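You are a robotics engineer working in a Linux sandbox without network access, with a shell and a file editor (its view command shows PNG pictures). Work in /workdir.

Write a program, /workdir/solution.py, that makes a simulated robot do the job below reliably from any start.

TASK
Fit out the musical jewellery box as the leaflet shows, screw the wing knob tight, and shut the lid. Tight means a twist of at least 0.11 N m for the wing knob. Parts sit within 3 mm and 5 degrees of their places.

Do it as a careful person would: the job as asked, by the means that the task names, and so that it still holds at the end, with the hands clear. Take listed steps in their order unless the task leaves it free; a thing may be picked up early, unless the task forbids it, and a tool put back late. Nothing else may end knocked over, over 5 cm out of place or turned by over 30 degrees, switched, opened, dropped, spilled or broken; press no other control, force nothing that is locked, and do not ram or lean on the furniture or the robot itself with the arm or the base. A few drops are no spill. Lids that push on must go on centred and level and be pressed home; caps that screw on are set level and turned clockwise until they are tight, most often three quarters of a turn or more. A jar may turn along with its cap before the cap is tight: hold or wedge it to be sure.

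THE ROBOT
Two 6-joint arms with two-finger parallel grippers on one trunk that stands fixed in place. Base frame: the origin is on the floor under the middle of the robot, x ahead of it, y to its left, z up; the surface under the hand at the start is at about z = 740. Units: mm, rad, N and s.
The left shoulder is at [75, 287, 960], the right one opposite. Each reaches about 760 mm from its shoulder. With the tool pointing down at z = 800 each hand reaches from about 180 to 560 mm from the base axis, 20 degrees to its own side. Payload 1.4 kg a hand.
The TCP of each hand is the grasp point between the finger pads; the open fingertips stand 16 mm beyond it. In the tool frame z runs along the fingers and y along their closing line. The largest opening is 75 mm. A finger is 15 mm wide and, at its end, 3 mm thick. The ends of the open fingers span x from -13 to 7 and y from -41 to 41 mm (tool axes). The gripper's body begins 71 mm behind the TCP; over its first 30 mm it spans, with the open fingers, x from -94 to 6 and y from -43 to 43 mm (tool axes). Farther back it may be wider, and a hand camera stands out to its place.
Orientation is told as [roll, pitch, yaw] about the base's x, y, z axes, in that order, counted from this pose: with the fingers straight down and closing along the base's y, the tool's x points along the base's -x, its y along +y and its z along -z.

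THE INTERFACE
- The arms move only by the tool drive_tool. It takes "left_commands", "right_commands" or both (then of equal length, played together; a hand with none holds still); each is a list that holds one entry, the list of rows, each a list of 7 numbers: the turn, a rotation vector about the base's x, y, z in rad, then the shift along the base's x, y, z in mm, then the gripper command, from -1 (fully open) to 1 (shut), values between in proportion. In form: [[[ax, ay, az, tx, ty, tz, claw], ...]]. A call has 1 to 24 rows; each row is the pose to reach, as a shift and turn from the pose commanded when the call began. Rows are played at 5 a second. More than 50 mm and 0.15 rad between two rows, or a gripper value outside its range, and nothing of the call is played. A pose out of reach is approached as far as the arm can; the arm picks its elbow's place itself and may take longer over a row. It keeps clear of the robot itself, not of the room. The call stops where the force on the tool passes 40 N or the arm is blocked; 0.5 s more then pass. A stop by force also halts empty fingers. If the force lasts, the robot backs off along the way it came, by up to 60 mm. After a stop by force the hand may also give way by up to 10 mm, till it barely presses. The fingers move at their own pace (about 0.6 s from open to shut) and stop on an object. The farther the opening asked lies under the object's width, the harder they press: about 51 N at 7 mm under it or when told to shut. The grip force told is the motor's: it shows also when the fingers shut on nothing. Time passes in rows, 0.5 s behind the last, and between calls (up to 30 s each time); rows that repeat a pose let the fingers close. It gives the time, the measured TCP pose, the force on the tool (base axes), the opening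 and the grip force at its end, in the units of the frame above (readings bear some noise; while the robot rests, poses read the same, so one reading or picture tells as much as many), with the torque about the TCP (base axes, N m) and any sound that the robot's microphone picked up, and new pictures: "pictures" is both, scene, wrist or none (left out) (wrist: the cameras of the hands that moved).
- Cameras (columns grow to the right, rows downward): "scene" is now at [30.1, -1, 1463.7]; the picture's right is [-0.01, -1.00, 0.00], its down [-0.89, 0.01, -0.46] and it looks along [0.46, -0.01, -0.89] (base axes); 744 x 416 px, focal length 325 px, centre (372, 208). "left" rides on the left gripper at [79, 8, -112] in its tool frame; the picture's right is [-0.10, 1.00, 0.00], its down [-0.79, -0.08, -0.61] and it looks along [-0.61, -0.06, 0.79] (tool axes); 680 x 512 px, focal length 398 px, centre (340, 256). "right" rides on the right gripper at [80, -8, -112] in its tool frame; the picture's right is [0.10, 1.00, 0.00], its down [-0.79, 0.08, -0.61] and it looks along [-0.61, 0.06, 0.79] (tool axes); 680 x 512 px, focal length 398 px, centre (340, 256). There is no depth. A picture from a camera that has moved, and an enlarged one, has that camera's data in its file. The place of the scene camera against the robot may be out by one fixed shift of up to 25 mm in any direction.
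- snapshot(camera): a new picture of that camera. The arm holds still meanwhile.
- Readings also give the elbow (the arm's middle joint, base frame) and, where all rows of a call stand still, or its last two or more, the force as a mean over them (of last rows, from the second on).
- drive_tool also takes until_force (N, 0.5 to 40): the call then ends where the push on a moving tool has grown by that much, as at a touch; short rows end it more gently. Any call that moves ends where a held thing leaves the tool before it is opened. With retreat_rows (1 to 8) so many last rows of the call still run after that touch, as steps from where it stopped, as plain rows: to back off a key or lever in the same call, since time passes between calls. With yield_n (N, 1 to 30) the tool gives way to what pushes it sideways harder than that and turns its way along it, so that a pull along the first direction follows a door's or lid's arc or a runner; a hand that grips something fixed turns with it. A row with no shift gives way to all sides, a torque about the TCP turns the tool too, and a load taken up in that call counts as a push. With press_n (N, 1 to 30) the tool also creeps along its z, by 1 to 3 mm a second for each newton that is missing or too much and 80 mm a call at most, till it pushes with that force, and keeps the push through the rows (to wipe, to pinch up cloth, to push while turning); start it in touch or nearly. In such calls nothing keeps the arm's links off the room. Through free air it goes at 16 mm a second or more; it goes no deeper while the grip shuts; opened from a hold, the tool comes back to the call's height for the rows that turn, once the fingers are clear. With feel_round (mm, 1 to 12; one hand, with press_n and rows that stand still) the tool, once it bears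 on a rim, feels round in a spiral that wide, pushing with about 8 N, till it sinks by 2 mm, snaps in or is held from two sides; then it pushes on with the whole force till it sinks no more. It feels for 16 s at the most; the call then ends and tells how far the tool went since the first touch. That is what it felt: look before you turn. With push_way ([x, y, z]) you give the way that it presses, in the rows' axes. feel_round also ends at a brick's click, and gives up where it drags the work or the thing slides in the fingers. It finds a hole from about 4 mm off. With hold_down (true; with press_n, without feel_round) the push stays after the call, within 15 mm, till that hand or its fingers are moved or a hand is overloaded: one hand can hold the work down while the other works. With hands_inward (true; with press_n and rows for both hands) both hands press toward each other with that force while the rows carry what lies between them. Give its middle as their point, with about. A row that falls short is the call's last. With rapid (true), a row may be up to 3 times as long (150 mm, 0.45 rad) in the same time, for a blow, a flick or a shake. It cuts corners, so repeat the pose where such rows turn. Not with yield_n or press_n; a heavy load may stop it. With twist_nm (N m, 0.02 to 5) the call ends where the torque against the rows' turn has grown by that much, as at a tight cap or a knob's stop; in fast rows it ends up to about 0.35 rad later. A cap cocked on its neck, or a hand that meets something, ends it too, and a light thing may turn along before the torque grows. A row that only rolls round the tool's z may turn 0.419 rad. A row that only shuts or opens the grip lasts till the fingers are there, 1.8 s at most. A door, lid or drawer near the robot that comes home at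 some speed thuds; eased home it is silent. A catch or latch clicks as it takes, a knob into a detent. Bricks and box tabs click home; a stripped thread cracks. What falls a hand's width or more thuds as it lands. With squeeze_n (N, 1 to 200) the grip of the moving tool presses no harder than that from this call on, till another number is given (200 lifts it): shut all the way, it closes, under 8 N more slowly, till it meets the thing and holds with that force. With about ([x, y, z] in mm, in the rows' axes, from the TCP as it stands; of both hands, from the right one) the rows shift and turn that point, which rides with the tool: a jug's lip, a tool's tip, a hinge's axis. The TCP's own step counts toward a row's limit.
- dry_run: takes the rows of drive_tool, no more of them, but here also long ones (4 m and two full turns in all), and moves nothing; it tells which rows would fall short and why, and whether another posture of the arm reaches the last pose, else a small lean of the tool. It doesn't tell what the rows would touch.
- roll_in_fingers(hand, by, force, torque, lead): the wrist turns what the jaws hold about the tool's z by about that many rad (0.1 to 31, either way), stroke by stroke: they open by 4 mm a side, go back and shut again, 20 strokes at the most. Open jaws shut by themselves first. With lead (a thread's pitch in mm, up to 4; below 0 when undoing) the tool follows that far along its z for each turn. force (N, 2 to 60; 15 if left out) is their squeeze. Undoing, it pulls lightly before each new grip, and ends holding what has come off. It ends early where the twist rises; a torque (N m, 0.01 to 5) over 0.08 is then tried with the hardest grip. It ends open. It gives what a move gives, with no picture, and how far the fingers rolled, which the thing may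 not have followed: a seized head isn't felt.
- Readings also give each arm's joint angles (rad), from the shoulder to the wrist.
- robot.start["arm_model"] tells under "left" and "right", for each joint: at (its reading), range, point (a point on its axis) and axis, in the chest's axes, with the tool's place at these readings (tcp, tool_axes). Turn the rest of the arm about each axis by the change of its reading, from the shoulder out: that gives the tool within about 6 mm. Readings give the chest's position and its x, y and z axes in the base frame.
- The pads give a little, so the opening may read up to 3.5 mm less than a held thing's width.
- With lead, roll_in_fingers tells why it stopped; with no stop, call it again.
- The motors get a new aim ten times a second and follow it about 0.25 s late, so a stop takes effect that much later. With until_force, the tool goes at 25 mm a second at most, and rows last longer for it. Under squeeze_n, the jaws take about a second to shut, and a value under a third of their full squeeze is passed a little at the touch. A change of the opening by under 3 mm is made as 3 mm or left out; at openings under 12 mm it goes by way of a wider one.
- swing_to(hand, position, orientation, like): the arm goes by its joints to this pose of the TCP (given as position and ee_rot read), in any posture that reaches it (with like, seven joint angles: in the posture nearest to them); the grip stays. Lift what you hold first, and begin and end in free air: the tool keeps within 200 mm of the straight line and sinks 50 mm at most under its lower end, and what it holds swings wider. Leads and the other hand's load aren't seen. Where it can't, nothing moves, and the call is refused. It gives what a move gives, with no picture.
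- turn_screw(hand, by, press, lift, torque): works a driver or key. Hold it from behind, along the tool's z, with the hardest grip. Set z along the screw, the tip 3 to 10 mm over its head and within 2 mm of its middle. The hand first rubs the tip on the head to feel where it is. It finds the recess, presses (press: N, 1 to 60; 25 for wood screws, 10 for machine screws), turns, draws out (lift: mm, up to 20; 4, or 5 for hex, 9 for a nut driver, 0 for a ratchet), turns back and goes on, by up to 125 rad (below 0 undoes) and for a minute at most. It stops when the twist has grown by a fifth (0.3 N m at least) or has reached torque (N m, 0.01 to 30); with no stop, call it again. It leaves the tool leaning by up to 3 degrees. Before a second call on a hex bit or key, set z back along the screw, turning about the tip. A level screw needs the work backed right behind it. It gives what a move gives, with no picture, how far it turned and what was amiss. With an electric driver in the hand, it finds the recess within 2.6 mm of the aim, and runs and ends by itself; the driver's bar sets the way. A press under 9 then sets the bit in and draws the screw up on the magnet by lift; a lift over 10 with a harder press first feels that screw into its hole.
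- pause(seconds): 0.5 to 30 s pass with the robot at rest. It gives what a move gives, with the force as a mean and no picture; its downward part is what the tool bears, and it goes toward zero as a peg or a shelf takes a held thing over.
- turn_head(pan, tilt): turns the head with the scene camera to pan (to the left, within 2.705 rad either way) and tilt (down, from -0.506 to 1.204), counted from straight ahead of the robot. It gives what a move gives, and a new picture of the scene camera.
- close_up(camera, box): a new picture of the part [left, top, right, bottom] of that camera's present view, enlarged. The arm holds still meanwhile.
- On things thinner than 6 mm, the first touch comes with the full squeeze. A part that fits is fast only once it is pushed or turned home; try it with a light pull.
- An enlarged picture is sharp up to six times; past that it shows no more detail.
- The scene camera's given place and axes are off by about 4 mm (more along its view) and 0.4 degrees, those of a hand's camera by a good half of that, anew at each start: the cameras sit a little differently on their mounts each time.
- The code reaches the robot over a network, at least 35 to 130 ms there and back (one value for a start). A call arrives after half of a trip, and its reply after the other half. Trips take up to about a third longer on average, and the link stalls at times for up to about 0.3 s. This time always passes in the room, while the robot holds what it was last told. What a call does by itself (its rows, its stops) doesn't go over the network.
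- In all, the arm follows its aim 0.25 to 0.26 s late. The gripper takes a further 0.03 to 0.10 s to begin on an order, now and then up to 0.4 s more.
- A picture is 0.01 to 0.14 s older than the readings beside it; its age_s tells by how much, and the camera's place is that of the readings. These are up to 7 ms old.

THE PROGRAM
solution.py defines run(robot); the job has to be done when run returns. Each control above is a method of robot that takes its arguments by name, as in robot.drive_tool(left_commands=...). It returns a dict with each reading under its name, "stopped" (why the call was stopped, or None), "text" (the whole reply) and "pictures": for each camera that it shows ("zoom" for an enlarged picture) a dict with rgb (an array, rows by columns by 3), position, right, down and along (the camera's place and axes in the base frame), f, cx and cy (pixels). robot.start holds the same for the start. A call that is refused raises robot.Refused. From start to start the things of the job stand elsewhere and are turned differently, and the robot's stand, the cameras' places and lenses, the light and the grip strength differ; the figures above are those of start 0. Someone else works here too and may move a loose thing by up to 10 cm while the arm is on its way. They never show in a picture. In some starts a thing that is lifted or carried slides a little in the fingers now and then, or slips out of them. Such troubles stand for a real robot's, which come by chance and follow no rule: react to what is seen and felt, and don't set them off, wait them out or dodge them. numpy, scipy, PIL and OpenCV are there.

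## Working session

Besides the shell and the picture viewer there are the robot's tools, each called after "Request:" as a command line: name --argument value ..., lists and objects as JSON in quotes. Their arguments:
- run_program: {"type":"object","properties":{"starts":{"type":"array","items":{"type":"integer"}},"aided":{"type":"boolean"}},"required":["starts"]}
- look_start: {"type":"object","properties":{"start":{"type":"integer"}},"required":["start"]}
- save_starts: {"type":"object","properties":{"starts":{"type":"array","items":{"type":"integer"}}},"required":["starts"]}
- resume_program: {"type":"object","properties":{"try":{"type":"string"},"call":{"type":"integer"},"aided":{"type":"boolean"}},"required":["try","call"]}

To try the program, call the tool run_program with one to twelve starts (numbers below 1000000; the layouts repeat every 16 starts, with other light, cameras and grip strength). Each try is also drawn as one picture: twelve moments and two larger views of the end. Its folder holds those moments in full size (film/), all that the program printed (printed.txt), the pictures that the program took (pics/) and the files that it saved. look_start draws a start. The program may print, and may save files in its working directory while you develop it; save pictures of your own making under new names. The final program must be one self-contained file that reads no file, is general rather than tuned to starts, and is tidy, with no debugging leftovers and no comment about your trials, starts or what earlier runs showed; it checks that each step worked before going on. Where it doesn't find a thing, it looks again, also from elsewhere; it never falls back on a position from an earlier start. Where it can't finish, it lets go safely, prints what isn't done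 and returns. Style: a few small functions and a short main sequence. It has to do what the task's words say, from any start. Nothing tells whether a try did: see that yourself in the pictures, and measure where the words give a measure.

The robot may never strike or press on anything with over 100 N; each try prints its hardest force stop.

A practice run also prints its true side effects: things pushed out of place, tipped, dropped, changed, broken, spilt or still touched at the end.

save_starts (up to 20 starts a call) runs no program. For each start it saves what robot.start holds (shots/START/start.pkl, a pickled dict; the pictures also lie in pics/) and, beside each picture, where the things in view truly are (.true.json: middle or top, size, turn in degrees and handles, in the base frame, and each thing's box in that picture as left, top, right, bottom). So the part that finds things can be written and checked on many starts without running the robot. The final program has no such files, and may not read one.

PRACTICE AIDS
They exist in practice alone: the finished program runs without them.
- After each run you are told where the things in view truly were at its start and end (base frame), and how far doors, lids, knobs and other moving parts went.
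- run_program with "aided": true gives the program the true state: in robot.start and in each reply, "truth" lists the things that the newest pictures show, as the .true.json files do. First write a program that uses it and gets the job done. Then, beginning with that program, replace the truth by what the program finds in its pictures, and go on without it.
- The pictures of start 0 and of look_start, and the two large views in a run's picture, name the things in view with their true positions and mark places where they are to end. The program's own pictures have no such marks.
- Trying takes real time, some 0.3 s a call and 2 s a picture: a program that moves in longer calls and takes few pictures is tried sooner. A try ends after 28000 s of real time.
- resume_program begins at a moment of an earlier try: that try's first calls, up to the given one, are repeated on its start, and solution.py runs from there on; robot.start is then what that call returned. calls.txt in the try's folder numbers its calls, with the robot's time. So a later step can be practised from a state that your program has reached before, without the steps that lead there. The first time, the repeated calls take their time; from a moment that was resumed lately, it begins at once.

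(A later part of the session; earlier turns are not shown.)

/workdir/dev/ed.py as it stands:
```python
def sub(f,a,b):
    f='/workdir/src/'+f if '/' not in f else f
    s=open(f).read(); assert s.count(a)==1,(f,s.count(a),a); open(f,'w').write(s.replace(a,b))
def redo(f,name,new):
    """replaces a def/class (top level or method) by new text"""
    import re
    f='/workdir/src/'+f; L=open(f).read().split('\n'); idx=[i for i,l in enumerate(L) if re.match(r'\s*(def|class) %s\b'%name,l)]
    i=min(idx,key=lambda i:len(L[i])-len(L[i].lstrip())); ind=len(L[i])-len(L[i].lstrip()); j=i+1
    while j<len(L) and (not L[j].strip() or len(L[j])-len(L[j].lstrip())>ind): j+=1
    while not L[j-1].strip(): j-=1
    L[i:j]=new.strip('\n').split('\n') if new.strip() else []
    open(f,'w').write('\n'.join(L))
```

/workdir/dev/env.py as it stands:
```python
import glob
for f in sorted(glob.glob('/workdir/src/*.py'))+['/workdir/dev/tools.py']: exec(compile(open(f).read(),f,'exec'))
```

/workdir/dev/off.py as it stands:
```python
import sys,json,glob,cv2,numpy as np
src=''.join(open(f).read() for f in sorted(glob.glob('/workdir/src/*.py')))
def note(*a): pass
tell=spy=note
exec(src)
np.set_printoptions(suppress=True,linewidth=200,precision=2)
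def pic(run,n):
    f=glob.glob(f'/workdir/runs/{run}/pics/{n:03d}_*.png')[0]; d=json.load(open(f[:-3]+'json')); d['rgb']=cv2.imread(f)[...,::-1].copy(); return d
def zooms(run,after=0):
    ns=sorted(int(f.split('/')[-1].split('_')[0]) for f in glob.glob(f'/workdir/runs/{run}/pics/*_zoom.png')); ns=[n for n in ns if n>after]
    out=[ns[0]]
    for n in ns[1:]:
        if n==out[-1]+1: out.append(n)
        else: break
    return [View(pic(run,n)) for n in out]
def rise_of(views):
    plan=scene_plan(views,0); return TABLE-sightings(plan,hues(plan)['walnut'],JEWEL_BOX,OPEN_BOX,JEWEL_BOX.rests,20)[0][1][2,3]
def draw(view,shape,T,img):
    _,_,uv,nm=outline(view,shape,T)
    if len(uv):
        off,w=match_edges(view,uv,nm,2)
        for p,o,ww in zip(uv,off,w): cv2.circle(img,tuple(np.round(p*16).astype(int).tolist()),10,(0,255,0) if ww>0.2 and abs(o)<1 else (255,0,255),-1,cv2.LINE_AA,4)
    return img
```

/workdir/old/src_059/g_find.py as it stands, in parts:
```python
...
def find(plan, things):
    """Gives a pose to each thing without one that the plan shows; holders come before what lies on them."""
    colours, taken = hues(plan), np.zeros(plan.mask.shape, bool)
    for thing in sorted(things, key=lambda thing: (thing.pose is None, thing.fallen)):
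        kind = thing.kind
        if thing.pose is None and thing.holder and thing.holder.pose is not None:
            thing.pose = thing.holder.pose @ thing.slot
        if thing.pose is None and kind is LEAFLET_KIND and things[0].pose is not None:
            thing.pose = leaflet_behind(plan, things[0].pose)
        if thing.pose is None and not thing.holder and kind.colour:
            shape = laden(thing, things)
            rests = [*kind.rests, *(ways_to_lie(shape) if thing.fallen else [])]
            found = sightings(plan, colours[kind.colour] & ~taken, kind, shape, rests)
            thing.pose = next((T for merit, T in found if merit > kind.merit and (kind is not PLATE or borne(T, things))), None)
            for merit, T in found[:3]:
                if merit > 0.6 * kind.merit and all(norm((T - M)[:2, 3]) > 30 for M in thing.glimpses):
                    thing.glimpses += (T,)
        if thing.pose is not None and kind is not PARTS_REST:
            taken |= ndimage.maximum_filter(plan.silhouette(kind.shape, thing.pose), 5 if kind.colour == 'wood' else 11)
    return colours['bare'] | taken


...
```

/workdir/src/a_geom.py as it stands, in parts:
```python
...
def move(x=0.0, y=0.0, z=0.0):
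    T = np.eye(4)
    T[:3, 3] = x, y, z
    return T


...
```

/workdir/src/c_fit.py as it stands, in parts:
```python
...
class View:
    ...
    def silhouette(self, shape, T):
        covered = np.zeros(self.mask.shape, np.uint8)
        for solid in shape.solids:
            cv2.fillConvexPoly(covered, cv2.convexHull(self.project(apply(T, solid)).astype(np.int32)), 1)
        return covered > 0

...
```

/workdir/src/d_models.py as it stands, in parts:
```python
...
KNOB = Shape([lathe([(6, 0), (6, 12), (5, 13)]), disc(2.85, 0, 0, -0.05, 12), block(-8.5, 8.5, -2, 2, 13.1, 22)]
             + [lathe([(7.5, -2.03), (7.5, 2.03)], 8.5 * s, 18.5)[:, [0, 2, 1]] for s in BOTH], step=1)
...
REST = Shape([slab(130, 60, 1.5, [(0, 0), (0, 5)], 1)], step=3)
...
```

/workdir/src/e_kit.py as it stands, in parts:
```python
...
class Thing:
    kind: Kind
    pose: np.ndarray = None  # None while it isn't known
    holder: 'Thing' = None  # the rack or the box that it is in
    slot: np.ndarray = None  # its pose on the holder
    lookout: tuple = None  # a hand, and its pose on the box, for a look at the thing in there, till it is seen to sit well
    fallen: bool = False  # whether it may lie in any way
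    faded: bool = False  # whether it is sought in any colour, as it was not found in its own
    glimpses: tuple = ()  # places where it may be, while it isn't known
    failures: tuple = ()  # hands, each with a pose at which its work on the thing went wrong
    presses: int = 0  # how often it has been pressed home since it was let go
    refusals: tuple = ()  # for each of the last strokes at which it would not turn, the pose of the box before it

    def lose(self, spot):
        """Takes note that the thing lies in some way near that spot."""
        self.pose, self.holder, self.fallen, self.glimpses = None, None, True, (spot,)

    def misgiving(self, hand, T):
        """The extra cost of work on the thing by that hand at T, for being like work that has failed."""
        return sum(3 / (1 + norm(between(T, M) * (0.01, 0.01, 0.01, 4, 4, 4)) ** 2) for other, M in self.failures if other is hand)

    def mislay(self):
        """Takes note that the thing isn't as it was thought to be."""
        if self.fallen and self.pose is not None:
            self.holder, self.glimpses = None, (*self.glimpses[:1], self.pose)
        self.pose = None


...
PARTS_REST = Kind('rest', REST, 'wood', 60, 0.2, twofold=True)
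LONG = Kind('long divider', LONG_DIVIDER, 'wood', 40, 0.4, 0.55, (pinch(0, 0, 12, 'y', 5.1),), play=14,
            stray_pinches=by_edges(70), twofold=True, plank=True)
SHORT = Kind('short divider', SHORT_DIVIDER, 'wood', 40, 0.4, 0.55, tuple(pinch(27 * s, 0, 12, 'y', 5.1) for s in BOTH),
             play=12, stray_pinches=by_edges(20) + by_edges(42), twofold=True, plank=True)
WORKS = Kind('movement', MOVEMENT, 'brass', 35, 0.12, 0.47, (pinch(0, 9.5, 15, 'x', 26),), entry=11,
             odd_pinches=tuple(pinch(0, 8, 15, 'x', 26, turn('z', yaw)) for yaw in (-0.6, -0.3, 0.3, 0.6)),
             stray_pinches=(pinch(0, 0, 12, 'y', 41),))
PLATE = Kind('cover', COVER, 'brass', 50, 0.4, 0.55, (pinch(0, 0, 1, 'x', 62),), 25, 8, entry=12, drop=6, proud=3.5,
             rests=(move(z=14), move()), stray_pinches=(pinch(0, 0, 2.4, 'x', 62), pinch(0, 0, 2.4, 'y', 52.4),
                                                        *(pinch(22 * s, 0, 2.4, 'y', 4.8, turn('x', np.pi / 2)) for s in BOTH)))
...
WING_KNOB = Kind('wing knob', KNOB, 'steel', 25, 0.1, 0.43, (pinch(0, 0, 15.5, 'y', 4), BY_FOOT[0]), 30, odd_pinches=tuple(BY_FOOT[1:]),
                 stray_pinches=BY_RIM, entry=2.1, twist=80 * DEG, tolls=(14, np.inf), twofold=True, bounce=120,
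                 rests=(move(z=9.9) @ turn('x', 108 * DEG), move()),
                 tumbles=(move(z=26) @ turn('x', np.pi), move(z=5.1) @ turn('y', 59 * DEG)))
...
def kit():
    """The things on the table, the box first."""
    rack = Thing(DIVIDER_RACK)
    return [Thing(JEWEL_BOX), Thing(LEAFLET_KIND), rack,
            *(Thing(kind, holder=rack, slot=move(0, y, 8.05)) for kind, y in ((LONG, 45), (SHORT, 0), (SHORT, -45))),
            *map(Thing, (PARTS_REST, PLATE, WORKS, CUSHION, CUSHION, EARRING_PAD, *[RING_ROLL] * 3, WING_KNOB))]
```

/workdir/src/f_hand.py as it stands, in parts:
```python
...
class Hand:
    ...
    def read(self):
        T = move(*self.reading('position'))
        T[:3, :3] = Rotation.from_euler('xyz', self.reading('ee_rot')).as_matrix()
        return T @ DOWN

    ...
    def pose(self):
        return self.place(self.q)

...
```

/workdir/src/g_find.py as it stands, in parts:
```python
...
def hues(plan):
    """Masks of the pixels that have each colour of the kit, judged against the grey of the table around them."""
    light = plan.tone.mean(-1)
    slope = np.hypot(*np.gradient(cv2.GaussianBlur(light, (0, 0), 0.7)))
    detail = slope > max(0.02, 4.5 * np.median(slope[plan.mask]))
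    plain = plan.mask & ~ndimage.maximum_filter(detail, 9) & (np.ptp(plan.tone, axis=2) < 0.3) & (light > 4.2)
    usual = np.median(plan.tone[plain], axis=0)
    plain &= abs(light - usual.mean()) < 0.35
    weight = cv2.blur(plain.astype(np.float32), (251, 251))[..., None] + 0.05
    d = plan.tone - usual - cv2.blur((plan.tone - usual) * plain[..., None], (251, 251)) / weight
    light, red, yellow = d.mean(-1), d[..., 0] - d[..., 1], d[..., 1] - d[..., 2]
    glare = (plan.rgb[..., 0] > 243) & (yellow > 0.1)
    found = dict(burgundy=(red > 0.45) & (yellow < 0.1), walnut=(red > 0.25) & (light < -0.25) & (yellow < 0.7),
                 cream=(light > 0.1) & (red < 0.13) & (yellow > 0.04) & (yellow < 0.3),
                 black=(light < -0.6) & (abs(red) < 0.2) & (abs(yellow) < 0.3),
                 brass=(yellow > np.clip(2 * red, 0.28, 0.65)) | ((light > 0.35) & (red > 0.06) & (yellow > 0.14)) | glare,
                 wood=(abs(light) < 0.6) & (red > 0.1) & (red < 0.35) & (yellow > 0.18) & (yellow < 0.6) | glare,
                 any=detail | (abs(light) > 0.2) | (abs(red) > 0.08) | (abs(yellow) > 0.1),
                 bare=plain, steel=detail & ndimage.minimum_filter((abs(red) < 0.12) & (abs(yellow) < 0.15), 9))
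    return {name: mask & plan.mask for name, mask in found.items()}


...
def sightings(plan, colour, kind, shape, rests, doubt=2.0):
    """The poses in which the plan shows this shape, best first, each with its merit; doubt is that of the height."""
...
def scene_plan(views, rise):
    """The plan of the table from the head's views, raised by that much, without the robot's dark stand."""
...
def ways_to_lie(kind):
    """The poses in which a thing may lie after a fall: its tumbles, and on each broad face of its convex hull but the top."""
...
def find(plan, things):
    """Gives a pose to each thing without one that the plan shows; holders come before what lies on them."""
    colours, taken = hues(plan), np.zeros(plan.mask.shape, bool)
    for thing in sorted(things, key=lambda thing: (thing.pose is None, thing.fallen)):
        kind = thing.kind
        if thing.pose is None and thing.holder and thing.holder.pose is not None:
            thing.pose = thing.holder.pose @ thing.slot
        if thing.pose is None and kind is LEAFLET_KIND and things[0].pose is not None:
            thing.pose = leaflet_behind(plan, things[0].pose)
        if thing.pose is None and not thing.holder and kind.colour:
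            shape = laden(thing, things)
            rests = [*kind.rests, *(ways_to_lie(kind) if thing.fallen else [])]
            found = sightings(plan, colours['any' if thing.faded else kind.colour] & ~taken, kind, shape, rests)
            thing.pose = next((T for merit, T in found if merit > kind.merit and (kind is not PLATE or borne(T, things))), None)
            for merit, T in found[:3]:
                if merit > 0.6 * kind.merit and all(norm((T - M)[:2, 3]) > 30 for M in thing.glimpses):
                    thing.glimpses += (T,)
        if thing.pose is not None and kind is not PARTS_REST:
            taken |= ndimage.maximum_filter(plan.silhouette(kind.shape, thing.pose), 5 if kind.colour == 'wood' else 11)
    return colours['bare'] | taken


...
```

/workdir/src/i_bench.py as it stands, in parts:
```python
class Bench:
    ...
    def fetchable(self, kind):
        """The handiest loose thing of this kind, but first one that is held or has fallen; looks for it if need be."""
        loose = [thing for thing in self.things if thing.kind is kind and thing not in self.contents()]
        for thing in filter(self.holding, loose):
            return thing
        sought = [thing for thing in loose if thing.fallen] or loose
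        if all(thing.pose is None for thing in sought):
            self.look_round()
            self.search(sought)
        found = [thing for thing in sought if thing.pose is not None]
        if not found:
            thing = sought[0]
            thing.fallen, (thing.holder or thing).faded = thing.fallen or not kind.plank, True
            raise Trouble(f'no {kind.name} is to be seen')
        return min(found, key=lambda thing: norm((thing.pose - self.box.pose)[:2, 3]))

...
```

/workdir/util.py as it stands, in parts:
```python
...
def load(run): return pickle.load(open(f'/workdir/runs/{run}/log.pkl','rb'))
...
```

```bash
cd /workdir; cat > /tmp/e.py <<'EOF'
exec(open('/workdir/dev/ed.py').read())
sub('e_kit.py',"    faded: bool = False  # whether it is sought in any colour, as it was not found in its own\n","")
sub('g_find.py',"                 any=detail | (abs(light) > 0.2) | (abs(red) > 0.08) | (abs(yellow) > 0.1),\n","")
sub('g_find.py',"colours['any' if thing.faded else kind.colour]","colours[kind.colour]")
sub('i_bench.py',"""            thing = sought[0]
            thing.fallen, (thing.holder or thing).faded = thing.fallen or not kind.plank, True
""","""            sought[0].fallen |= not kind.plank
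""")
sub('g_find.py',"""        if thing.pose is not None and kind is not PARTS_REST:
            taken |=""","""        if thing.pose is not None and kind is PARTS_REST:  # the brass on it looks pale where it mirrors a lamp
            colours['brass'] |= colours['cream'] & ndimage.maximum_filter(plan.silhouette(REST, thing.pose), 15)
        elif thing.pose is not None:
            taken |=""")
EOF
python3 /tmp/e.py; grep -n "faded" src/*; cat src/d_models.py | sed -n 1,78p
```

```text
# ---------------------------------------------------------------- the gripper and the kit

TIP = 15.7
FINGER = ((TIP, -5.9, 6.2, 2.68), (-14.1, -27.6, 8.5, 6.1), (-51.3, -51.3, 8.5, 21.5), (-69, -64, 8.5, 21.6))
RAIL = block(-94, 4, -58, 58, -80, -66)
LENS = Shape([lathe([(35, -165), (55, -135), (55, -95), (35, -65)], 80, 0, 8)], 15)  # the room that the robot keeps round a camera


def fingers(gap, sections=FINGER):
    """Both fingers in the tool frame, from their sections: z, least x, greatest x and thickness."""
    rings = [[(x, gap / 2 + y, z) for x, y in ((a, 0), (b, 0), (b, thick), (a, 0.8 * thick))]
             for z, a, b, thick in sections]
    return [np.array(p + q) * (1, side, 1) for side in (1, -1) for p, q in zip(rings, rings[1:])]


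@cache
def gripper(gap):
    """The fingers, and with some room to spare the rail, the wrist and the camera."""
    return Shape(fingers(gap) + [block(-96, 11, -gap / 2 - 26, gap / 2 + 26, -80, -66), block(-98, 10, -58, 58, -108, -76),
                                 lathe([(42, -108), (62, -140), (62, -240)], -44, 0, 10),
                                 block(0, 108, -25, 25, -142, -106)], step=8)


HINGE = move(0, 67.45, 34)
BOX = Shape([block(-105, 105, -60, 60, 0, 6)]
            + [block(-112, 112, 60 * s, 67 * s, 0, 34) for s in BOTH]
            + [block(105 * s, 112 * s, -60, 60, 0, 34) for s in BOTH]
            + [block(a, b, 57 * s, 60 * s, 6, 31) for s in BOTH for a, b in ((-102, -38.2), (-31.8, 31.8), (38.2, 102))]
            + [block(102 * s, 105 * s, 3.2 * t, 60 * t, 6, 31) for s in BOTH for t in BOTH]
            + [lathe([(2.3, 6), (2.3, 13.3), (1.5, 17.3)], 21 * s, 37.5, 12) for s in BOTH]
            + [lathe([(1.8, 71.3 * s - 10), (1.8, 71.3 * s + 10)], 35, 67, 12)[:, ::-1] for s in BOTH], step=3)
LID = Shape([block(-112, 112, a, b, 0, 33) for a, b in ((-134.45, -127.55), (-7.3, -0.45))]
            + [block(105 * s, 112 * s, -127.55, -7.3, 0, 33) for s in BOTH]
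            + [block(-105, 105, a, b, 29.6, 33) for a, b in ((-127.55, -117.6), (-17.5, -7.3))]
            + [block(95.2 * s, 105 * s, -117.6, -17.5, 29.6, 33) for s in BOTH], step=4)


def lid_at(angle):
    return HINGE @ turn('x', -angle)


@cache
def with_lid(angle):
    return joined((BOX, move()), (LID, lid_at(angle)))


OPEN_BOX = with_lid(np.pi)
GLASS = Shape([block(-105, 105, 75, 195, 0, 6)], 50)  # of the open lid
CONTENTS = Shape([block(-104, 104, -59, 59, 0, 37.5), block(-14, 14, 24, 51, 37.5, 60)], 10)
LONG_DIVIDER = Shape([plank([(-102.8, 0), (102.8, 0), (104.6, 1.8), (104.6, 12.5), (-104.6, 12.5), (-104.6, 1.8)]),
                      plank([(31.9, 12.5), (31.9, 23.5), (30.7, 26), (-30.7, 26), (-31.9, 23.5), (-31.9, 12.5)])]
                     + [plank([(38.1, 12.5), (104.6, 12.5), (104.6, 26), (39.3, 26), (38.1, 23.5)]) * (s, 1, 1)
                        for s in BOTH], step=1.5)
SHORT_DIVIDER = Shape([plank([(-59.5, 13.3), (59.5, 13.3), (59.5, 26), (-59.5, 26)])]
                      + [plank([(3, 0), (57.7, 0), (59.5, 1.8), (59.5, 13.3), (3, 13.3)]) * (s, 1, 1) for s in BOTH],
                      step=1.5)
RACK = Shape([block(-45, 45, -62.5, 62.5, 0, 8)]
             + [block(-45, 45, y + 3.1 * s, y + 9.1 * s, 8, 15) for y in (-45, 0, 45) for s in BOTH], step=3)
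MOVEMENT = Shape([slab(56, 44, 2, [(0, 0), (0, 4)], 2), lathe([(13, 4), (13, 22), (12, 23)], 0, 8),
                  lathe([(2.55, 23), (2.55, 34), (1.7, 35)], 0, 8, 12),
                  lathe([(5.55, -16.7), (5.55, 16.7)], 11.7, -14.4, 16)[:, ::-1]]
                 + [disc(3, 21 * s, 8, 4) for s in BOTH]
                 + [block(18.9 * s, 23.1 * s, -20, -9, 4, 22.9) for s in BOTH], step=1.5)
COVER = Shape([slab(62, 52.4, 2.2, [(0, 0), (0, 4.8)], 2), disc(3.4, 0, 8, 4.8)], step=1.5)
KNOB = Shape([lathe([(6, 0), (6, 12), (5, 13)]), disc(2.85, 0, 0, -0.05, 12), block(-8.5, 8.5, -2, 2, 13.1, 22)]
             + [lathe([(7.5, -2.03), (7.5, 2.03)], 8.5 * s, 18.5)[:, [0, 2, 1]] for s in BOTH], step=1)
ROLL = Shape([slab(20.7, 53, 2, [(0, 0), (0, 17.6)], 2), slab(20.7, 53.3, 9.5, [(0, 17.6)] + rounding(6, 31.5, 1), 3)],
             step=1.5, crease=170)
PILLOW = Shape([slab(62, 49, 8.8, rounding(6.1, 0, -1) + rounding(5.8, 34, 1), 3)], step=2)
PAD = Shape([slab(62, 51.8, 1, [(0, 0), (0, 29.2)], 2)]
            + [disc(1.95, 14.2 * i, 13.2 * j, 29.6, 8) for i in (-1.5, -0.5, 0.5, 1.5) for j in (-1, 0, 1)], step=2)
REST = Shape([slab(130, 60, 1.5, [(0, 0), (0, 5)], 1)], step=3)
LEAFLET = Shape([np.array([(x, y + k, z) for x in (-210, 210) for y, z in ((0, 0), (130, 265)) for k in (0, 4)], float)],
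                step=5)
STAND = Shape([block(-200, 167, -430, 430, 805, 875)] + [lathe([(65, 875), (65, 1020)], 60, 300 * s, 12) for s in BOTH],
              step=15)
```

```bash
cd /workdir; (OMP_NUM_THREADS=1 timeout 570 python3 dev/fs.py 0 2 1 > /tmp/fs0.txt &  OMP_NUM_THREADS=1 timeout 570 python3 dev/fs.py 1 2 1 > /tmp/fs1.txt; wait); cat /tmp/fs0.txt /tmp/fs1.txt | wc -l;  cat /tmp/fs0.txt /tmp/fs1.txt | grep -v "miss \[\] false \[\]"
```

```text
75
8 8 table 129 miss ['wing knob'] false [] 17s
77 13 table 153 miss ['pillow'] false [] 16s
88 8 table 145 miss ['wing knob'] false [] 17s
139 11 table 109 miss [] false [('ring roll', [584.0, -262.0], 6)] 12s
11 11 table 138 miss [] false [('ring roll', [600.0, -252.0], 6)] 13s
27 11 table 129 miss [] false [('ring roll', [596.0, -265.0], 6)] 13s
43 11 table 99 miss [] false [('ring roll', [614.0, -261.0], 6)] 13s
59 11 table 159 miss [] false [('ring roll', [585.0, -250.0], 6)] 15s
72 8 table 158 miss ['wing knob'] false [] 17s
136 8 table 162 miss ['wing knob'] false [] 17s
156 12 table 122 miss ['wing knob'] false [] 14s
168 8 table 140 miss ['wing knob'] false [] 16s
```

```bash
cd /workdir; python3 - <<'EOF'
import json,glob
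for f in glob.glob('shots/11/pics/*.true.json'):
    print(f,[ (t['name'],[round(x) for x in t['centre']]) for t in json.load(open(f))['things'] if 'roll' in t['name']])
EOF
ls runs/059_start172/pics | tail -30; cat src/h_plan.py; sed -n 1,200p src/j_moves.py
```

```text
shots/11/pics/000_scene.true.json [('ring roll', [376, -22, 757]), ('ring roll', [626, -320, 757])]
shots/11/pics/000_right.true.json [('ring roll', [376, -22, 757]), ('ring roll', [626, -320, 757])]
shots/11/pics/000_left.true.json [('ring roll', [376, -22, 757]), ('ring roll', [626, -320, 757])]
903_left.json
903_left.png
906_scene.json
906_scene.png
907_zoom.json
907_zoom.png
908_zoom.json
908_zoom.png
909_zoom.json
909_zoom.png
910_zoom.json
910_zoom.png
911_zoom.json
911_zoom.png
912_zoom.json
912_zoom.png
913_zoom.json
913_zoom.png
914_zoom.json
914_zoom.png
915_zoom.json
915_zoom.png
919_left.json
919_left.png
924_right.json
924_right.png
928_left.json
928_left.png
932_left.json
932_left.png


# ---------------------------------------------------------------- planning

LIFT = 70.0  # how high things are raised to be carried


def tilt(T):
    """The angle between the tool and straight down."""
    return np.arccos(np.clip(-T[2, 2], -1, 1))


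def bearing(hand, T):
    """The direction in which T lies from the hand's shoulder."""
    return np.arctan2(T[1, 3] + 300 * SIDE[hand.side], T[0, 3] - 60)


def nearness(T, gap, obstacles):
    """About how near the gripper at T comes to the obstacles, up to 12 mm."""
    hand, least = gripper(round(gap)), 12
    for shape, pose in obstacles:
        M = inv(pose) @ T
        corners = apply(M, hand.corners)
        if (corners.min(0) < shape.high + 12).all() and (corners.max(0) > shape.low - 12).all():
            least = min(least, shape.distance(apply(M, hand.points)), hand.distance(apply(inv(M), shape.points)))
    return least


def clearance(T, gap, obstacles):
    """The same, but none if the gripper meets the table."""
    return nearness(T, gap, obstacles) if apply(T, gripper(round(gap)).corners)[:, 2].min() > TABLE + 0.5 else 0


def off_stand(T, gap):
    """T, moved ahead or up as little as it takes to keep off the robot's stand, where a call would end."""
    poses = (move(*way) @ T for step in range(0, 400, 2) for way in ((step, 0, 0), (0, 0, step)))
    return next(M for M in poses if nearness(M, gap, [(STAND, move())]) >= 4)


def effort(hand, T, heights=(0, LIFT)):
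    """How awkward it is for the hand to work at these heights over T; infinite where it can't."""
    room = min(leeway(hand.solve(raised(T, height))) for height in heights)
    if room < 0.015:
        return np.inf
    free = min(nearness(raised(T, height), 40, [(STAND, move(*hand.shift + (12, 0, 2)))]) for height in heights)
    return (0.1 / room) ** 2 + (tilt(T) / 0.6) ** 2 + (2 - free / 6) ** 2


def skeleton(hand, poses):
    """Balls along the arm, the camera and the fingers, as rows of place and radius, with the tool at these poses."""
    chains = np.array([np.c_[[*(frame[:3, 3] for frame in links(hand.side, hand.solve(T))[:3]),
                              *apply(T, [(80, 0, -115), (-44, 0, -100), (0, 0, 0)])], (55, 55, 55, 50, 50, 25)] for T in poses])
    return np.linspace(chains[:, :-1], chains[:, 1:], 5)[1:].reshape(-1, 4)


def route(hand, T, obstacles):
    """A path of joint angles to T that keeps up and, by bowing in, clear of the obstacles."""
    corners = gripper(round(hand.gap)).corners
    if hand.load:
        corners = np.vstack([corners, apply(hand.held, hand.load.kind.shape.corners)])
    start, goal = hand.q, hand.solve(T)
    floor = min(TABLE + LIFT + 10, *(apply(M, corners)[:, 2].min() for M in (hand.pose, T)))
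    n = int(max(np.abs(goal - start) / (0.075, 0.07, 0.07, 0.1, 0.1, 0.11))) + 3
    shares = [0.6 * t + 0.4 * t * t * (3 - 2 * t) for t in np.arange(1, n + 1) / n]
    for inward, upward in ((0, 0), (0, 40), (50, 0), (-50, 40), (110, 20), (-100, 90), (170, 60)):
        path = []
        for share in shares:
            q, bow = start + (goal - start) * share, np.sin(np.pi * share)
            M = hand.place(q)
            M = move(*apply(turn('z', SIDE[hand.side] * q[0]), (-inward * bow, 0, upward * bow))) @ M
            path.append(np.clip(hand.solve(raised(M, max(0, floor - apply(M, corners)[:, 2].min()))), LOW, HIGH))
        if all(clearance(hand.place(q), hand.gap, obstacles) > min(10, 40 * (1 - share), 40 * share) - 1
               for q, share in zip(path, shares)):
            return path
    raise Trouble(f'there is no free way for the {hand.side} hand')


# ---------------------------------------------------------------- choosing how to move a thing

@dataclass
class Hold:
    """A way for a hand to hold a thing at a place."""
    cost: float
    hand: Hand
    grasp: np.ndarray  # the tool's pose on the thing
    width: float
    place: np.ndarray = None
    gap: float = 0  # how far the fingers can open there
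    rise: float = 0  # how far over the place the thing has to be let go
    askew: np.ndarray = None  # the tool's pose on the thing before that turns in between the closing fingers


def grasps(pinches, leans, shifts):
    """The poses of the tool for these pinches, each with the width between the pads."""
    return [(T @ move(shift, 0, -6 * abs(np.sin(lean))) @ turn('y', lean) @ turn('z', flip) @ move(z=-TIP), width)
            for (T, width), shift, lean, flip in product(pinches, shifts, np.radians(leans), (0, np.pi))]


def bite(shape, place, grasp, width, skew):
    """How far from the end of a thing the outer fingertip takes it, with the tool turned by skew."""
    along = np.cross((place @ grasp)[:3, 1], (0, 0, 1)) @ place[:3, :3]
    reach = (shape.corners - apply(grasp, (0, 0, TIP))) @ along
    return min(reach.max(), -reach.min()) - width / 2 * np.tan(abs(skew))


def holds(bench, thing, place, choice, spares, margin, drop=0, skew=0):
    """The ways to hold the thing at a place, or up to drop over it, with the fingers opened by one of the spares.

    skew turns the tool about the vertical. Ways like those that have failed cost more."""
    for hand, (grasp, width) in product(bench.hands, choice):
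        T = nudge(place @ grasp @ move(z=TIP), np.array([0, 0, 0, 0, 0, skew])) @ move(z=-TIP)
        cost = effort(hand, T) if tilt(T) < 75 * DEG else np.inf
        if skew and cost < np.inf:
            depth = bite(thing.kind.shape, place, grasp, width, skew)
            cost += 4 * abs(skew) + (12 / depth) ** 2 if depth > 2.5 else np.inf
        itself = [] if hand.load else [(thing.kind.shape, raised(place, LIFT))]
        if cost < np.inf and clearance(raised(place @ grasp, LIFT), width + 3, itself) > 0.5:
            obstacles = bench.obstacles(hand, thing)
            cost += 6 * max(0, 2.3 - nearness(raised(place @ grasp, LIFT), width + 8, itself))
            cost += thing.misgiving(hand, T)
            for rise, spare in product(np.arange(drop + 1), spares):
                gap = min(width + spare, 75)
                if (all(clearance(raised(T, rise), opening, obstacles) > margin for opening in (gap, width, (gap + width) / 2))
                        and clearance(raised(T, LIFT), gap, itself) > 1 and clearance(raised(T, LIFT), gap, obstacles[:2]) > 3):
                    yield Hold(cost + (rise / 10) ** 2 + 4 / spare, hand, grasp, width, place, gap, rise, inv(place) @ T)
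                    break


def meeting(giver, taker):
    """The cost and the pose of a thing in the air that passes from one hold to the other."""
    if clearance(raised(taker.grasp, 2 * TABLE), taker.width + 16,
                 [(gripper(round(giver.width + 10)), raised(giver.grasp, 2 * TABLE))]) < 3.5:
        return np.inf, None
    left, right = (hold.grasp[:3, 2] for hold in sorted((giver, taker), key=lambda hold: hold.hand.side))
    level = np.eye(4)
    level[:3, :3] = Rotation.align_vectors([(0, 0, -1), (0, 1, 0)], [left + right, right - left])[0].as_matrix()
    poses = [flat(340, 0, yaw, TABLE + 160) @ turn('y', pitch) @ turn('x', lean) @ level
             for yaw, pitch, lean in product((0, -0.4, 0.4), (0, -0.4), (0, -0.3, 0.3))]
    costs = [sum(effort(hold.hand, T @ hold.grasp, (0,)) for hold in (giver, taker)) / 8 for T in poses]
    return min(costs), poses[np.argmin(costs)]


def cheapest(picks, puts, toll):
    """The cost of the best way from one of the picks to one of the puts, and that way: pick, meeting and put.

    toll is the cost of a change of hands."""
    best = np.inf, None
    for pick, put in sorted(product(picks, puts), key=lambda pair: pair[0].cost + pair[1].cost):
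        cost = pick.cost + put.cost
        if pick.hand is put.hand and pick.grasp is put.grasp and cost < best[0]:
            best = cost, (pick, None, put)
        elif pick.hand is not put.hand and cost + toll < best[0] and -0.85 < pick.grasp[:3, 2] @ put.grasp[:3, 2] < 0.3:
            awkward, T = meeting(pick, put)
            best = min(best, (cost + toll + awkward, (pick, T, put)), key=lambda item: item[0])
    return best


def seatings(bench, thing, seat, choice, margin):
    """The ways to hold a thing at its seat, from which it can be given its twist."""
    kind, puts = thing.kind, []
    for yaw in np.linspace(0, 2 * np.pi, 12 if kind.twist else 1 + kind.twofold, endpoint=False):
        for put in holds(bench, thing, bench.box.pose @ seat @ turn('z', yaw), choice, (16, 7), margin, kind.drop):
            twisted = [put.hand.solve(put.place @ turn('z', -kind.twist * share) @ put.grasp) for share in (0.5, 1)]
            sight = apply(put.place @ put.grasp, put.hand.mount[:3, 3]) - put.place[:3, 3]
            if min(map(leeway, twisted)) > 0.04:
                unseen = (norm(sight[:2]) / sight[2]) ** 2 if kind.twist else 9 * (kind is RING_ROLL and put.width < 30)
                puts.append(replace(put, cost=3 * put.cost + unseen))
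    return sorted(puts, key=lambda put: put.cost)


def stopovers(bench, thing, choice, puts, limit):
    """The ways to set a thing down on the table, from where it gets to one of the puts at a cost under limit."""
    kind = thing.kind
    easy = [put for hand in bench.hands for put in islice((put for put in puts if put.hand is hand), 4)]
    for spot in bench.spots(thing, 7 if kind.twist else 5):
        picks = holds(bench, thing, spot, [(put.grasp, put.width) for put in easy], (20,), 3)
        onward = cheapest(picks, easy, kind.tolls[1])[0] + 2 + 15 * kind.plank
        for stop in holds(bench, thing, spot, choice if onward < limit else [], (16, 8), 2, 4 * bool(bench.holding(thing))):
            yield replace(stop, cost=stop.cost / 2 + onward)


def way_for(bench, thing, seat):
    """The next move that brings the thing to its seat: straight there, or to a handier spot on the table first.

    Where there is none, it is a pick without a put, or not even a pick."""
    kind, hand, best, anyhow = thing.kind, bench.holding(thing), (np.inf, None), []
    margin = 0.8 if thing.fallen and thing.holder else 2.5
    plain = grasps(kind.pinches, range(-50, 51, 10), [0])
    fine, finest = (grasps(kind.pinches + kind.odd_pinches + kind.stray_pinches * thing.fallen,
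                           range(-180, 180, 10) if thing.fallen else range(-70, 71, 5), {*np.linspace(-kind.play, kind.play, count)})
                    for count in (3, 7))
    for choice, skews, spares in ((plain, [0], (32, 20, 13, 8)), (fine, [0], (32, 20, 13, 8)),
                                  (finest, (-0.5, -0.3, -0.15, 0.15, 0.3, 0.5), (24, 14))):
        picks = [Hold(0, hand, inv(hand.held), hand.width)] if hand else [
            pick for skew in skews for pick in holds(bench, thing, thing.pose, choice, spares, margin, skew=skew)]
        taken, anyhow = list({id(pick.grasp): (pick.grasp, pick.width) for pick in picks}.values()), anyhow + picks
        puts = seatings(bench, thing, seat, choice + taken * bool(hand), -1 if hand and choice is fine else 0.5) if picks else []
        best = min(best, cheapest(picks, puts, kind.tolls[1]), key=lambda item: item[0])
        if puts and best[0] > puts[0].cost + 5 + 2 * bool(hand) + 15 * kind.plank:
            stops = stopovers(bench, thing, taken + plain * bool(kind.twist or thing.fallen), puts, best[0] - 1)
            best = min(best, cheapest(picks, list(stops), kind.tolls[0]), key=lambda item: item[0])
        note('way', kind.name, best[0], best[1] and [(h.hand.side, h.place is not None and round(tilt(h.place @ h.grasp) / DEG), h.width, h.gap, int(h.rise)) for h in best[1][::2]])
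        if best[0] < 16 + 8 * bool(kind.twist or thing.fallen) or hand and choice is fine:
            break
    return best[1] or (min(anyhow, key=lambda pick: pick.cost, default=None), None, None)


# ---------------------------------------------------------------- moving things

SPOTS = np.array(list(product(np.linspace(-4, 4, 33), repeat=2)))  # where an opening may lie, beside where it is seen


def feel_table(hand, T):
    """Where the tool at T comes near the table, touches that with the open fingers to mend the hand's height; true if so."""
    corners = np.vstack(fingers(hand.gap))
    tip = move(*corners[apply(T, corners)[:, 2].argmin()])
    over = (T @ tip)[2, 3] - TABLE
    if over < 6:
        hand.shift[2] -= np.clip(hand.peck(raised(T @ tip, -over), tip, 8) + 1.5, -8, 8)
        hand.dip(-11, tip)
    return over < 6


def take(bench, thing, hold):
    """Picks a thing up."""
    hand = hold.hand
    hand.grip(hold.gap)
    bench.reach(hand, thing.pose @ hold.askew)
    for height, seen, reach in ((50, thing.holder or thing, 25), (10, thing, 5)):
        hand.glide(raised(thing.pose @ hold.askew, height))
        bench.sight(hand, seen, reach)
    if feel_table(hand, thing.pose @ hold.askew):
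        bench.sight(hand, thing, 4)
    T = thing.pose @ hold.askew
    hand.glide(T, 5)
    if hand.settle(T, 2.4 if thing.kind.squeeze == SOFT else 1.2) > 8:
        raise Trouble(f'the fingers do not get down to the {thing.kind.name}')
    if thing.kind.twist and hold.width < 6:
        shut_round_wings(hand, 4)
    hand.seize(thing, hold)
    thing.holder, thing.presses, thing.refusals = None, 0, ()
    hand.glide(raised(hand.pose, 12), 4)
    hand.glide(raised(T, LIFT))
    hand.check_load(hand.look())


def shut_round_wings(hand, step):
    """Nearly shuts the fingers round the knob's wings, backing off by that step while they meet its foot; gives the way there."""
    ray = (0, 0, TIP) - hand.mount[:3, 3]
    for _ in range(4):
        hand.grip(7)
        if hand.gap < 9:
            break
        hand.grip(20)
        hand.glide(hand.pose @ move(*-step * ray / norm(ray)), 2)
    note('wings', _)
    return ray / norm(ray)


def pass_over(bench, pick, meet, put):
    """Passes the load from one hand to the other."""
    giver, taker, thing = pick.hand, put.hand, pick.hand.load
    bench.park(taker)
    bench.go(giver, meet @ inv(giver.held))
    giver.check_load(giver.look())
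    pose = giver.pose @ giver.held
    shape = joined((giver.form, move()), (Shape(fingers(giver.gap + 1, FINGER[:3]), 50), inv(giver.held)), step=1.5)
    taker.grip(min(put.width + 16, 75))
    bench.go(taker, pose @ put.grasp @ move(z=-70))
    for back, reach in ((45, 15), (18, 4)):
        taker.glide(pose @ put.grasp @ move(z=-back), 6)
        T, support = locate(taker.anchored(taker.look()), shape, pose, reach * np.array([0.6, 0.6, 0.6, 0.002, 0.002, 0.002]), reach)
        note('pass', support, between(pose, T))
        pose = T
        if support < 0.22:
```

```bash
cd /workdir; cat dev/fake.py dev/kp.py; cat runs/059_start172/printed.txt | tail -30; ls runs/059_start172
```

```text
exec(open('/workdir/dev/env.py').read())
from types import SimpleNamespace as NS
def fake(s):
    b=Bench(NS(start=pickle.load(open('/workdir/shots/0/start.pkl','rb')))); poses,b.ground=pickle.load(open(f'/workdir/dev/surveyed{s}.pkl','rb'))
    for t,p in zip(b.things,poses): t.pose=p
    if s==8: b.things[-1].pose=flat(202,126,12*DEG)@WING_KNOB.rests[0]@move(z=-13)
    return b
"""offline: can a knob that lies in the box be taken? python3 dev/kp.py seed count"""
exec(open('/workdir/dev/fake.py').read())
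def note(*a): pass
rng=np.random.default_rng(int(sys.argv[1])); bad=0
for n in range(int(sys.argv[2])):
    s=int(rng.integers(16)); b=fake(s); B=b.box.pose
    for kind,seat in SEATS[:5]:
        t=next(t for t in b.things if t.kind is kind and t.holder is not b.box); t.holder,t.slot,t.pose=b.box,seat,B@seat
    k=b.things[-1]; others=[(t.kind.shape,t.pose) for t in b.standing(k) if t is b.box or t.holder is b.box]
    relief=Relief(others+[(GLASS,B)],B,260)
    while True:
        x,y=rng.uniform(-100,100),rng.uniform(-55,190 if rng.random()<.4 else 55)
        T=B@flat(x,y,rng.uniform(0,7),0)@move(0,12.3)@WING_KNOB.rests[0]; lift=relief.lift(apply(T,KNOB.corners))
        if lift<7 or abs(x)<20 and 15<y<45: break
    if lift<7 and rng.random()<.6:
        d=move(*[(1,0),(-1,0),(0,1),(0,-1)][rng.integers(4)]); d=B@d@inv(B)
        while relief.lift(apply(d@d@T,KNOB.corners))<7: T=d@T
        x,y=apply(inv(B)@T,KNOB.middle)[:2]
    k.pose=raised(T,lift); k.holder,k.slot,k.fallen=b.box,inv(B)@k.pose,True
    t0=time.time()
    if len(sys.argv)>3 and n not in map(int,sys.argv[3:]): continue
    try:
        pick,meet,put=way_for(b,k,STUD); o='%s w%g gap%g tilt%d skew%d %s'%(pick.hand.side[0],pick.width,pick.gap,tilt(pick.place@pick.grasp)/DEG,between(pick.askew,pick.grasp)[3:].__abs__().max()/DEG,'put' if put else 'aside')
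    except AttributeError:
        R=[]
        def rub(bench,thing,points): R.append(touching(bench,thing,points,0)); return R[-1] is not None
        stir(b,k); o='FAIL stir %d %s'%(len(R),R[-1] is not None); bad+=1
    print('L%d (%d,%d) foot %d z%d'%(s,x,y,np.arctan2(*(-k.slot[1::-1,2]))/DEG,lift),o,'%.0fs'%(time.time()-t0),flush=True)
print('bad',bad)
the fingers missed the long divider
the cover has slipped out
the cover does not go in
the cover does not go in
the wing knob has slipped out
the rest is not where it was
the rest is not where it was
the rest is not where it was
the rest is not where it was
the rest is not where it was
the rest is not where it was
the rest is not where it was
not done: screw on the wing knob, fit the ring roll, fit the ring roll, fit the ring roll, fit the earring pad, fit the pillow, fit the pillow, shut the lid, put the box back
calls.txt
film
film.png
pics
printed.txt
solution.py
```

```bash
cd /workdir; cat > /tmp/k.py <<'EOF'
exec(open('/workdir/dev/off.py').read())
import time
run='059_start172'
v=zooms(run,after=900); r=rise_of(v); plan=scene_plan(v,r); th=kit(); th[-1].fallen=True
for t in th:
    if t.kind in (LONG,SHORT,WORKS,PLATE): t.pose=move(2000,2000,0); t.holder=None
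th=[t for t in th if t.kind not in (LONG,SHORT,WORKS,PLATE)]
t0=time.time(); find(plan,th); print(time.time()-t0)
for t in th: print(t.kind.name, None if t.pose is None else (t.pose[:3,3].round(), t.pose[:3,2].round(2)))
print([g[:3,3].round() for g in th[-1].glimpses])
col=hues(plan)
for m,T in sightings(plan,col['steel'],WING_KNOB,KNOB,[*WING_KNOB.rests,*ways_to_lie(WING_KNOB)])[:8]: print(round(m,2),T[:3,3].round(),T[:3,2].round(2))
cv2.imwrite('/tmp/p.png',plan.rgb[...,::-1])
EOF
python3 /tmp/k.py; grep -n "" runs/059_start172/calls.txt | sed -n '820,850p' | cut -c1-120
```

```text
24.68621063232422
box (array([ 472., -155.,  740.]), array([0., 0., 1.]))
leaflet (array([ 709., -179.,  739.]), array([ 0., -0.,  1.]))
rack (array([480.,  56., 738.]), array([0., 0., 1.]))
rest (array([419., 198., 739.]), array([0., 0., 1.]))
pillow (array([ 315., -423.,  737.]), array([0., 0., 1.]))
pillow (array([ 601., -354.,  739.]), array([0., 0., 1.]))
earring pad (array([ 521., -448.,  737.]), array([0., 0., 1.]))
ring roll (array([ 494., -581.,  738.]), array([0., 0., 1.]))
ring roll (array([ 506., -353.,  738.]), array([0., 0., 1.]))
ring roll (array([ 458., -360.,  738.]), array([0., 0., 1.]))
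wing knob (array([571., 284., 766.]), array([ 0., -0., -1.]))
[array([571., 284., 766.])]
0.68 [571. 284. 766.] [ 0. -0. -1.]
0.47 [ 815. -304.  740.] [0. 0. 1.]
0.47 [ 799. -267.  766.] [-0. -0. -1.]
0.44 [572. 296. 745.] [-0.07 -0.85  0.52]
0.44 [ 806. -305.  750.] [ 0.94 -0.12 -0.31]
0.43 [ 807. -320.  749.] [ 0.94  0.19 -0.27]
0.43 [ 807. -320.  749.] [ 0.94  0.18 -0.27]
0.42 [ 814. -270.  750.] [ 0.94 -0.14 -0.31]
820:820 1286.6 s drive_tool
821:821 1287.7 s turn_head
822:822 1287.7 s close_up
823:823 1287.8 s close_up
824:824 1287.8 s close_up
825:825 1287.9 s close_up
826:826 1287.9 s close_up
827:827 1288.0 s close_up
828:828 1288.1 s close_up
829:829 1288.2 s close_up
830:830 1288.2 s close_up
831:831 1303.0 s drive_tool
832:832 1308.5 s drive_tool
833:833 1310.5 s drive_tool
834:834 1310.5 s snapshot
835:835 1316.8 s drive_tool
836:836 1318.8 s drive_tool
837:837 1319.5 s drive_tool
838:838 1324.7 s drive_tool
839:839 1324.9 s snapshot
840:840 1326.5 s drive_tool
841:841 1331.7 s drive_tool
842:842 1336.7 s drive_tool
843:843 1336.7 s snapshot
844:844 1337.6 s drive_tool
845:845 1343.0 s drive_tool
846:846 1344.1 s drive_tool
847:847 1344.2 s snapshot
848:848 1346.2 s drive_tool
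849:849 1350.3 s drive_tool
850:850 1351.4 s turn_head
```

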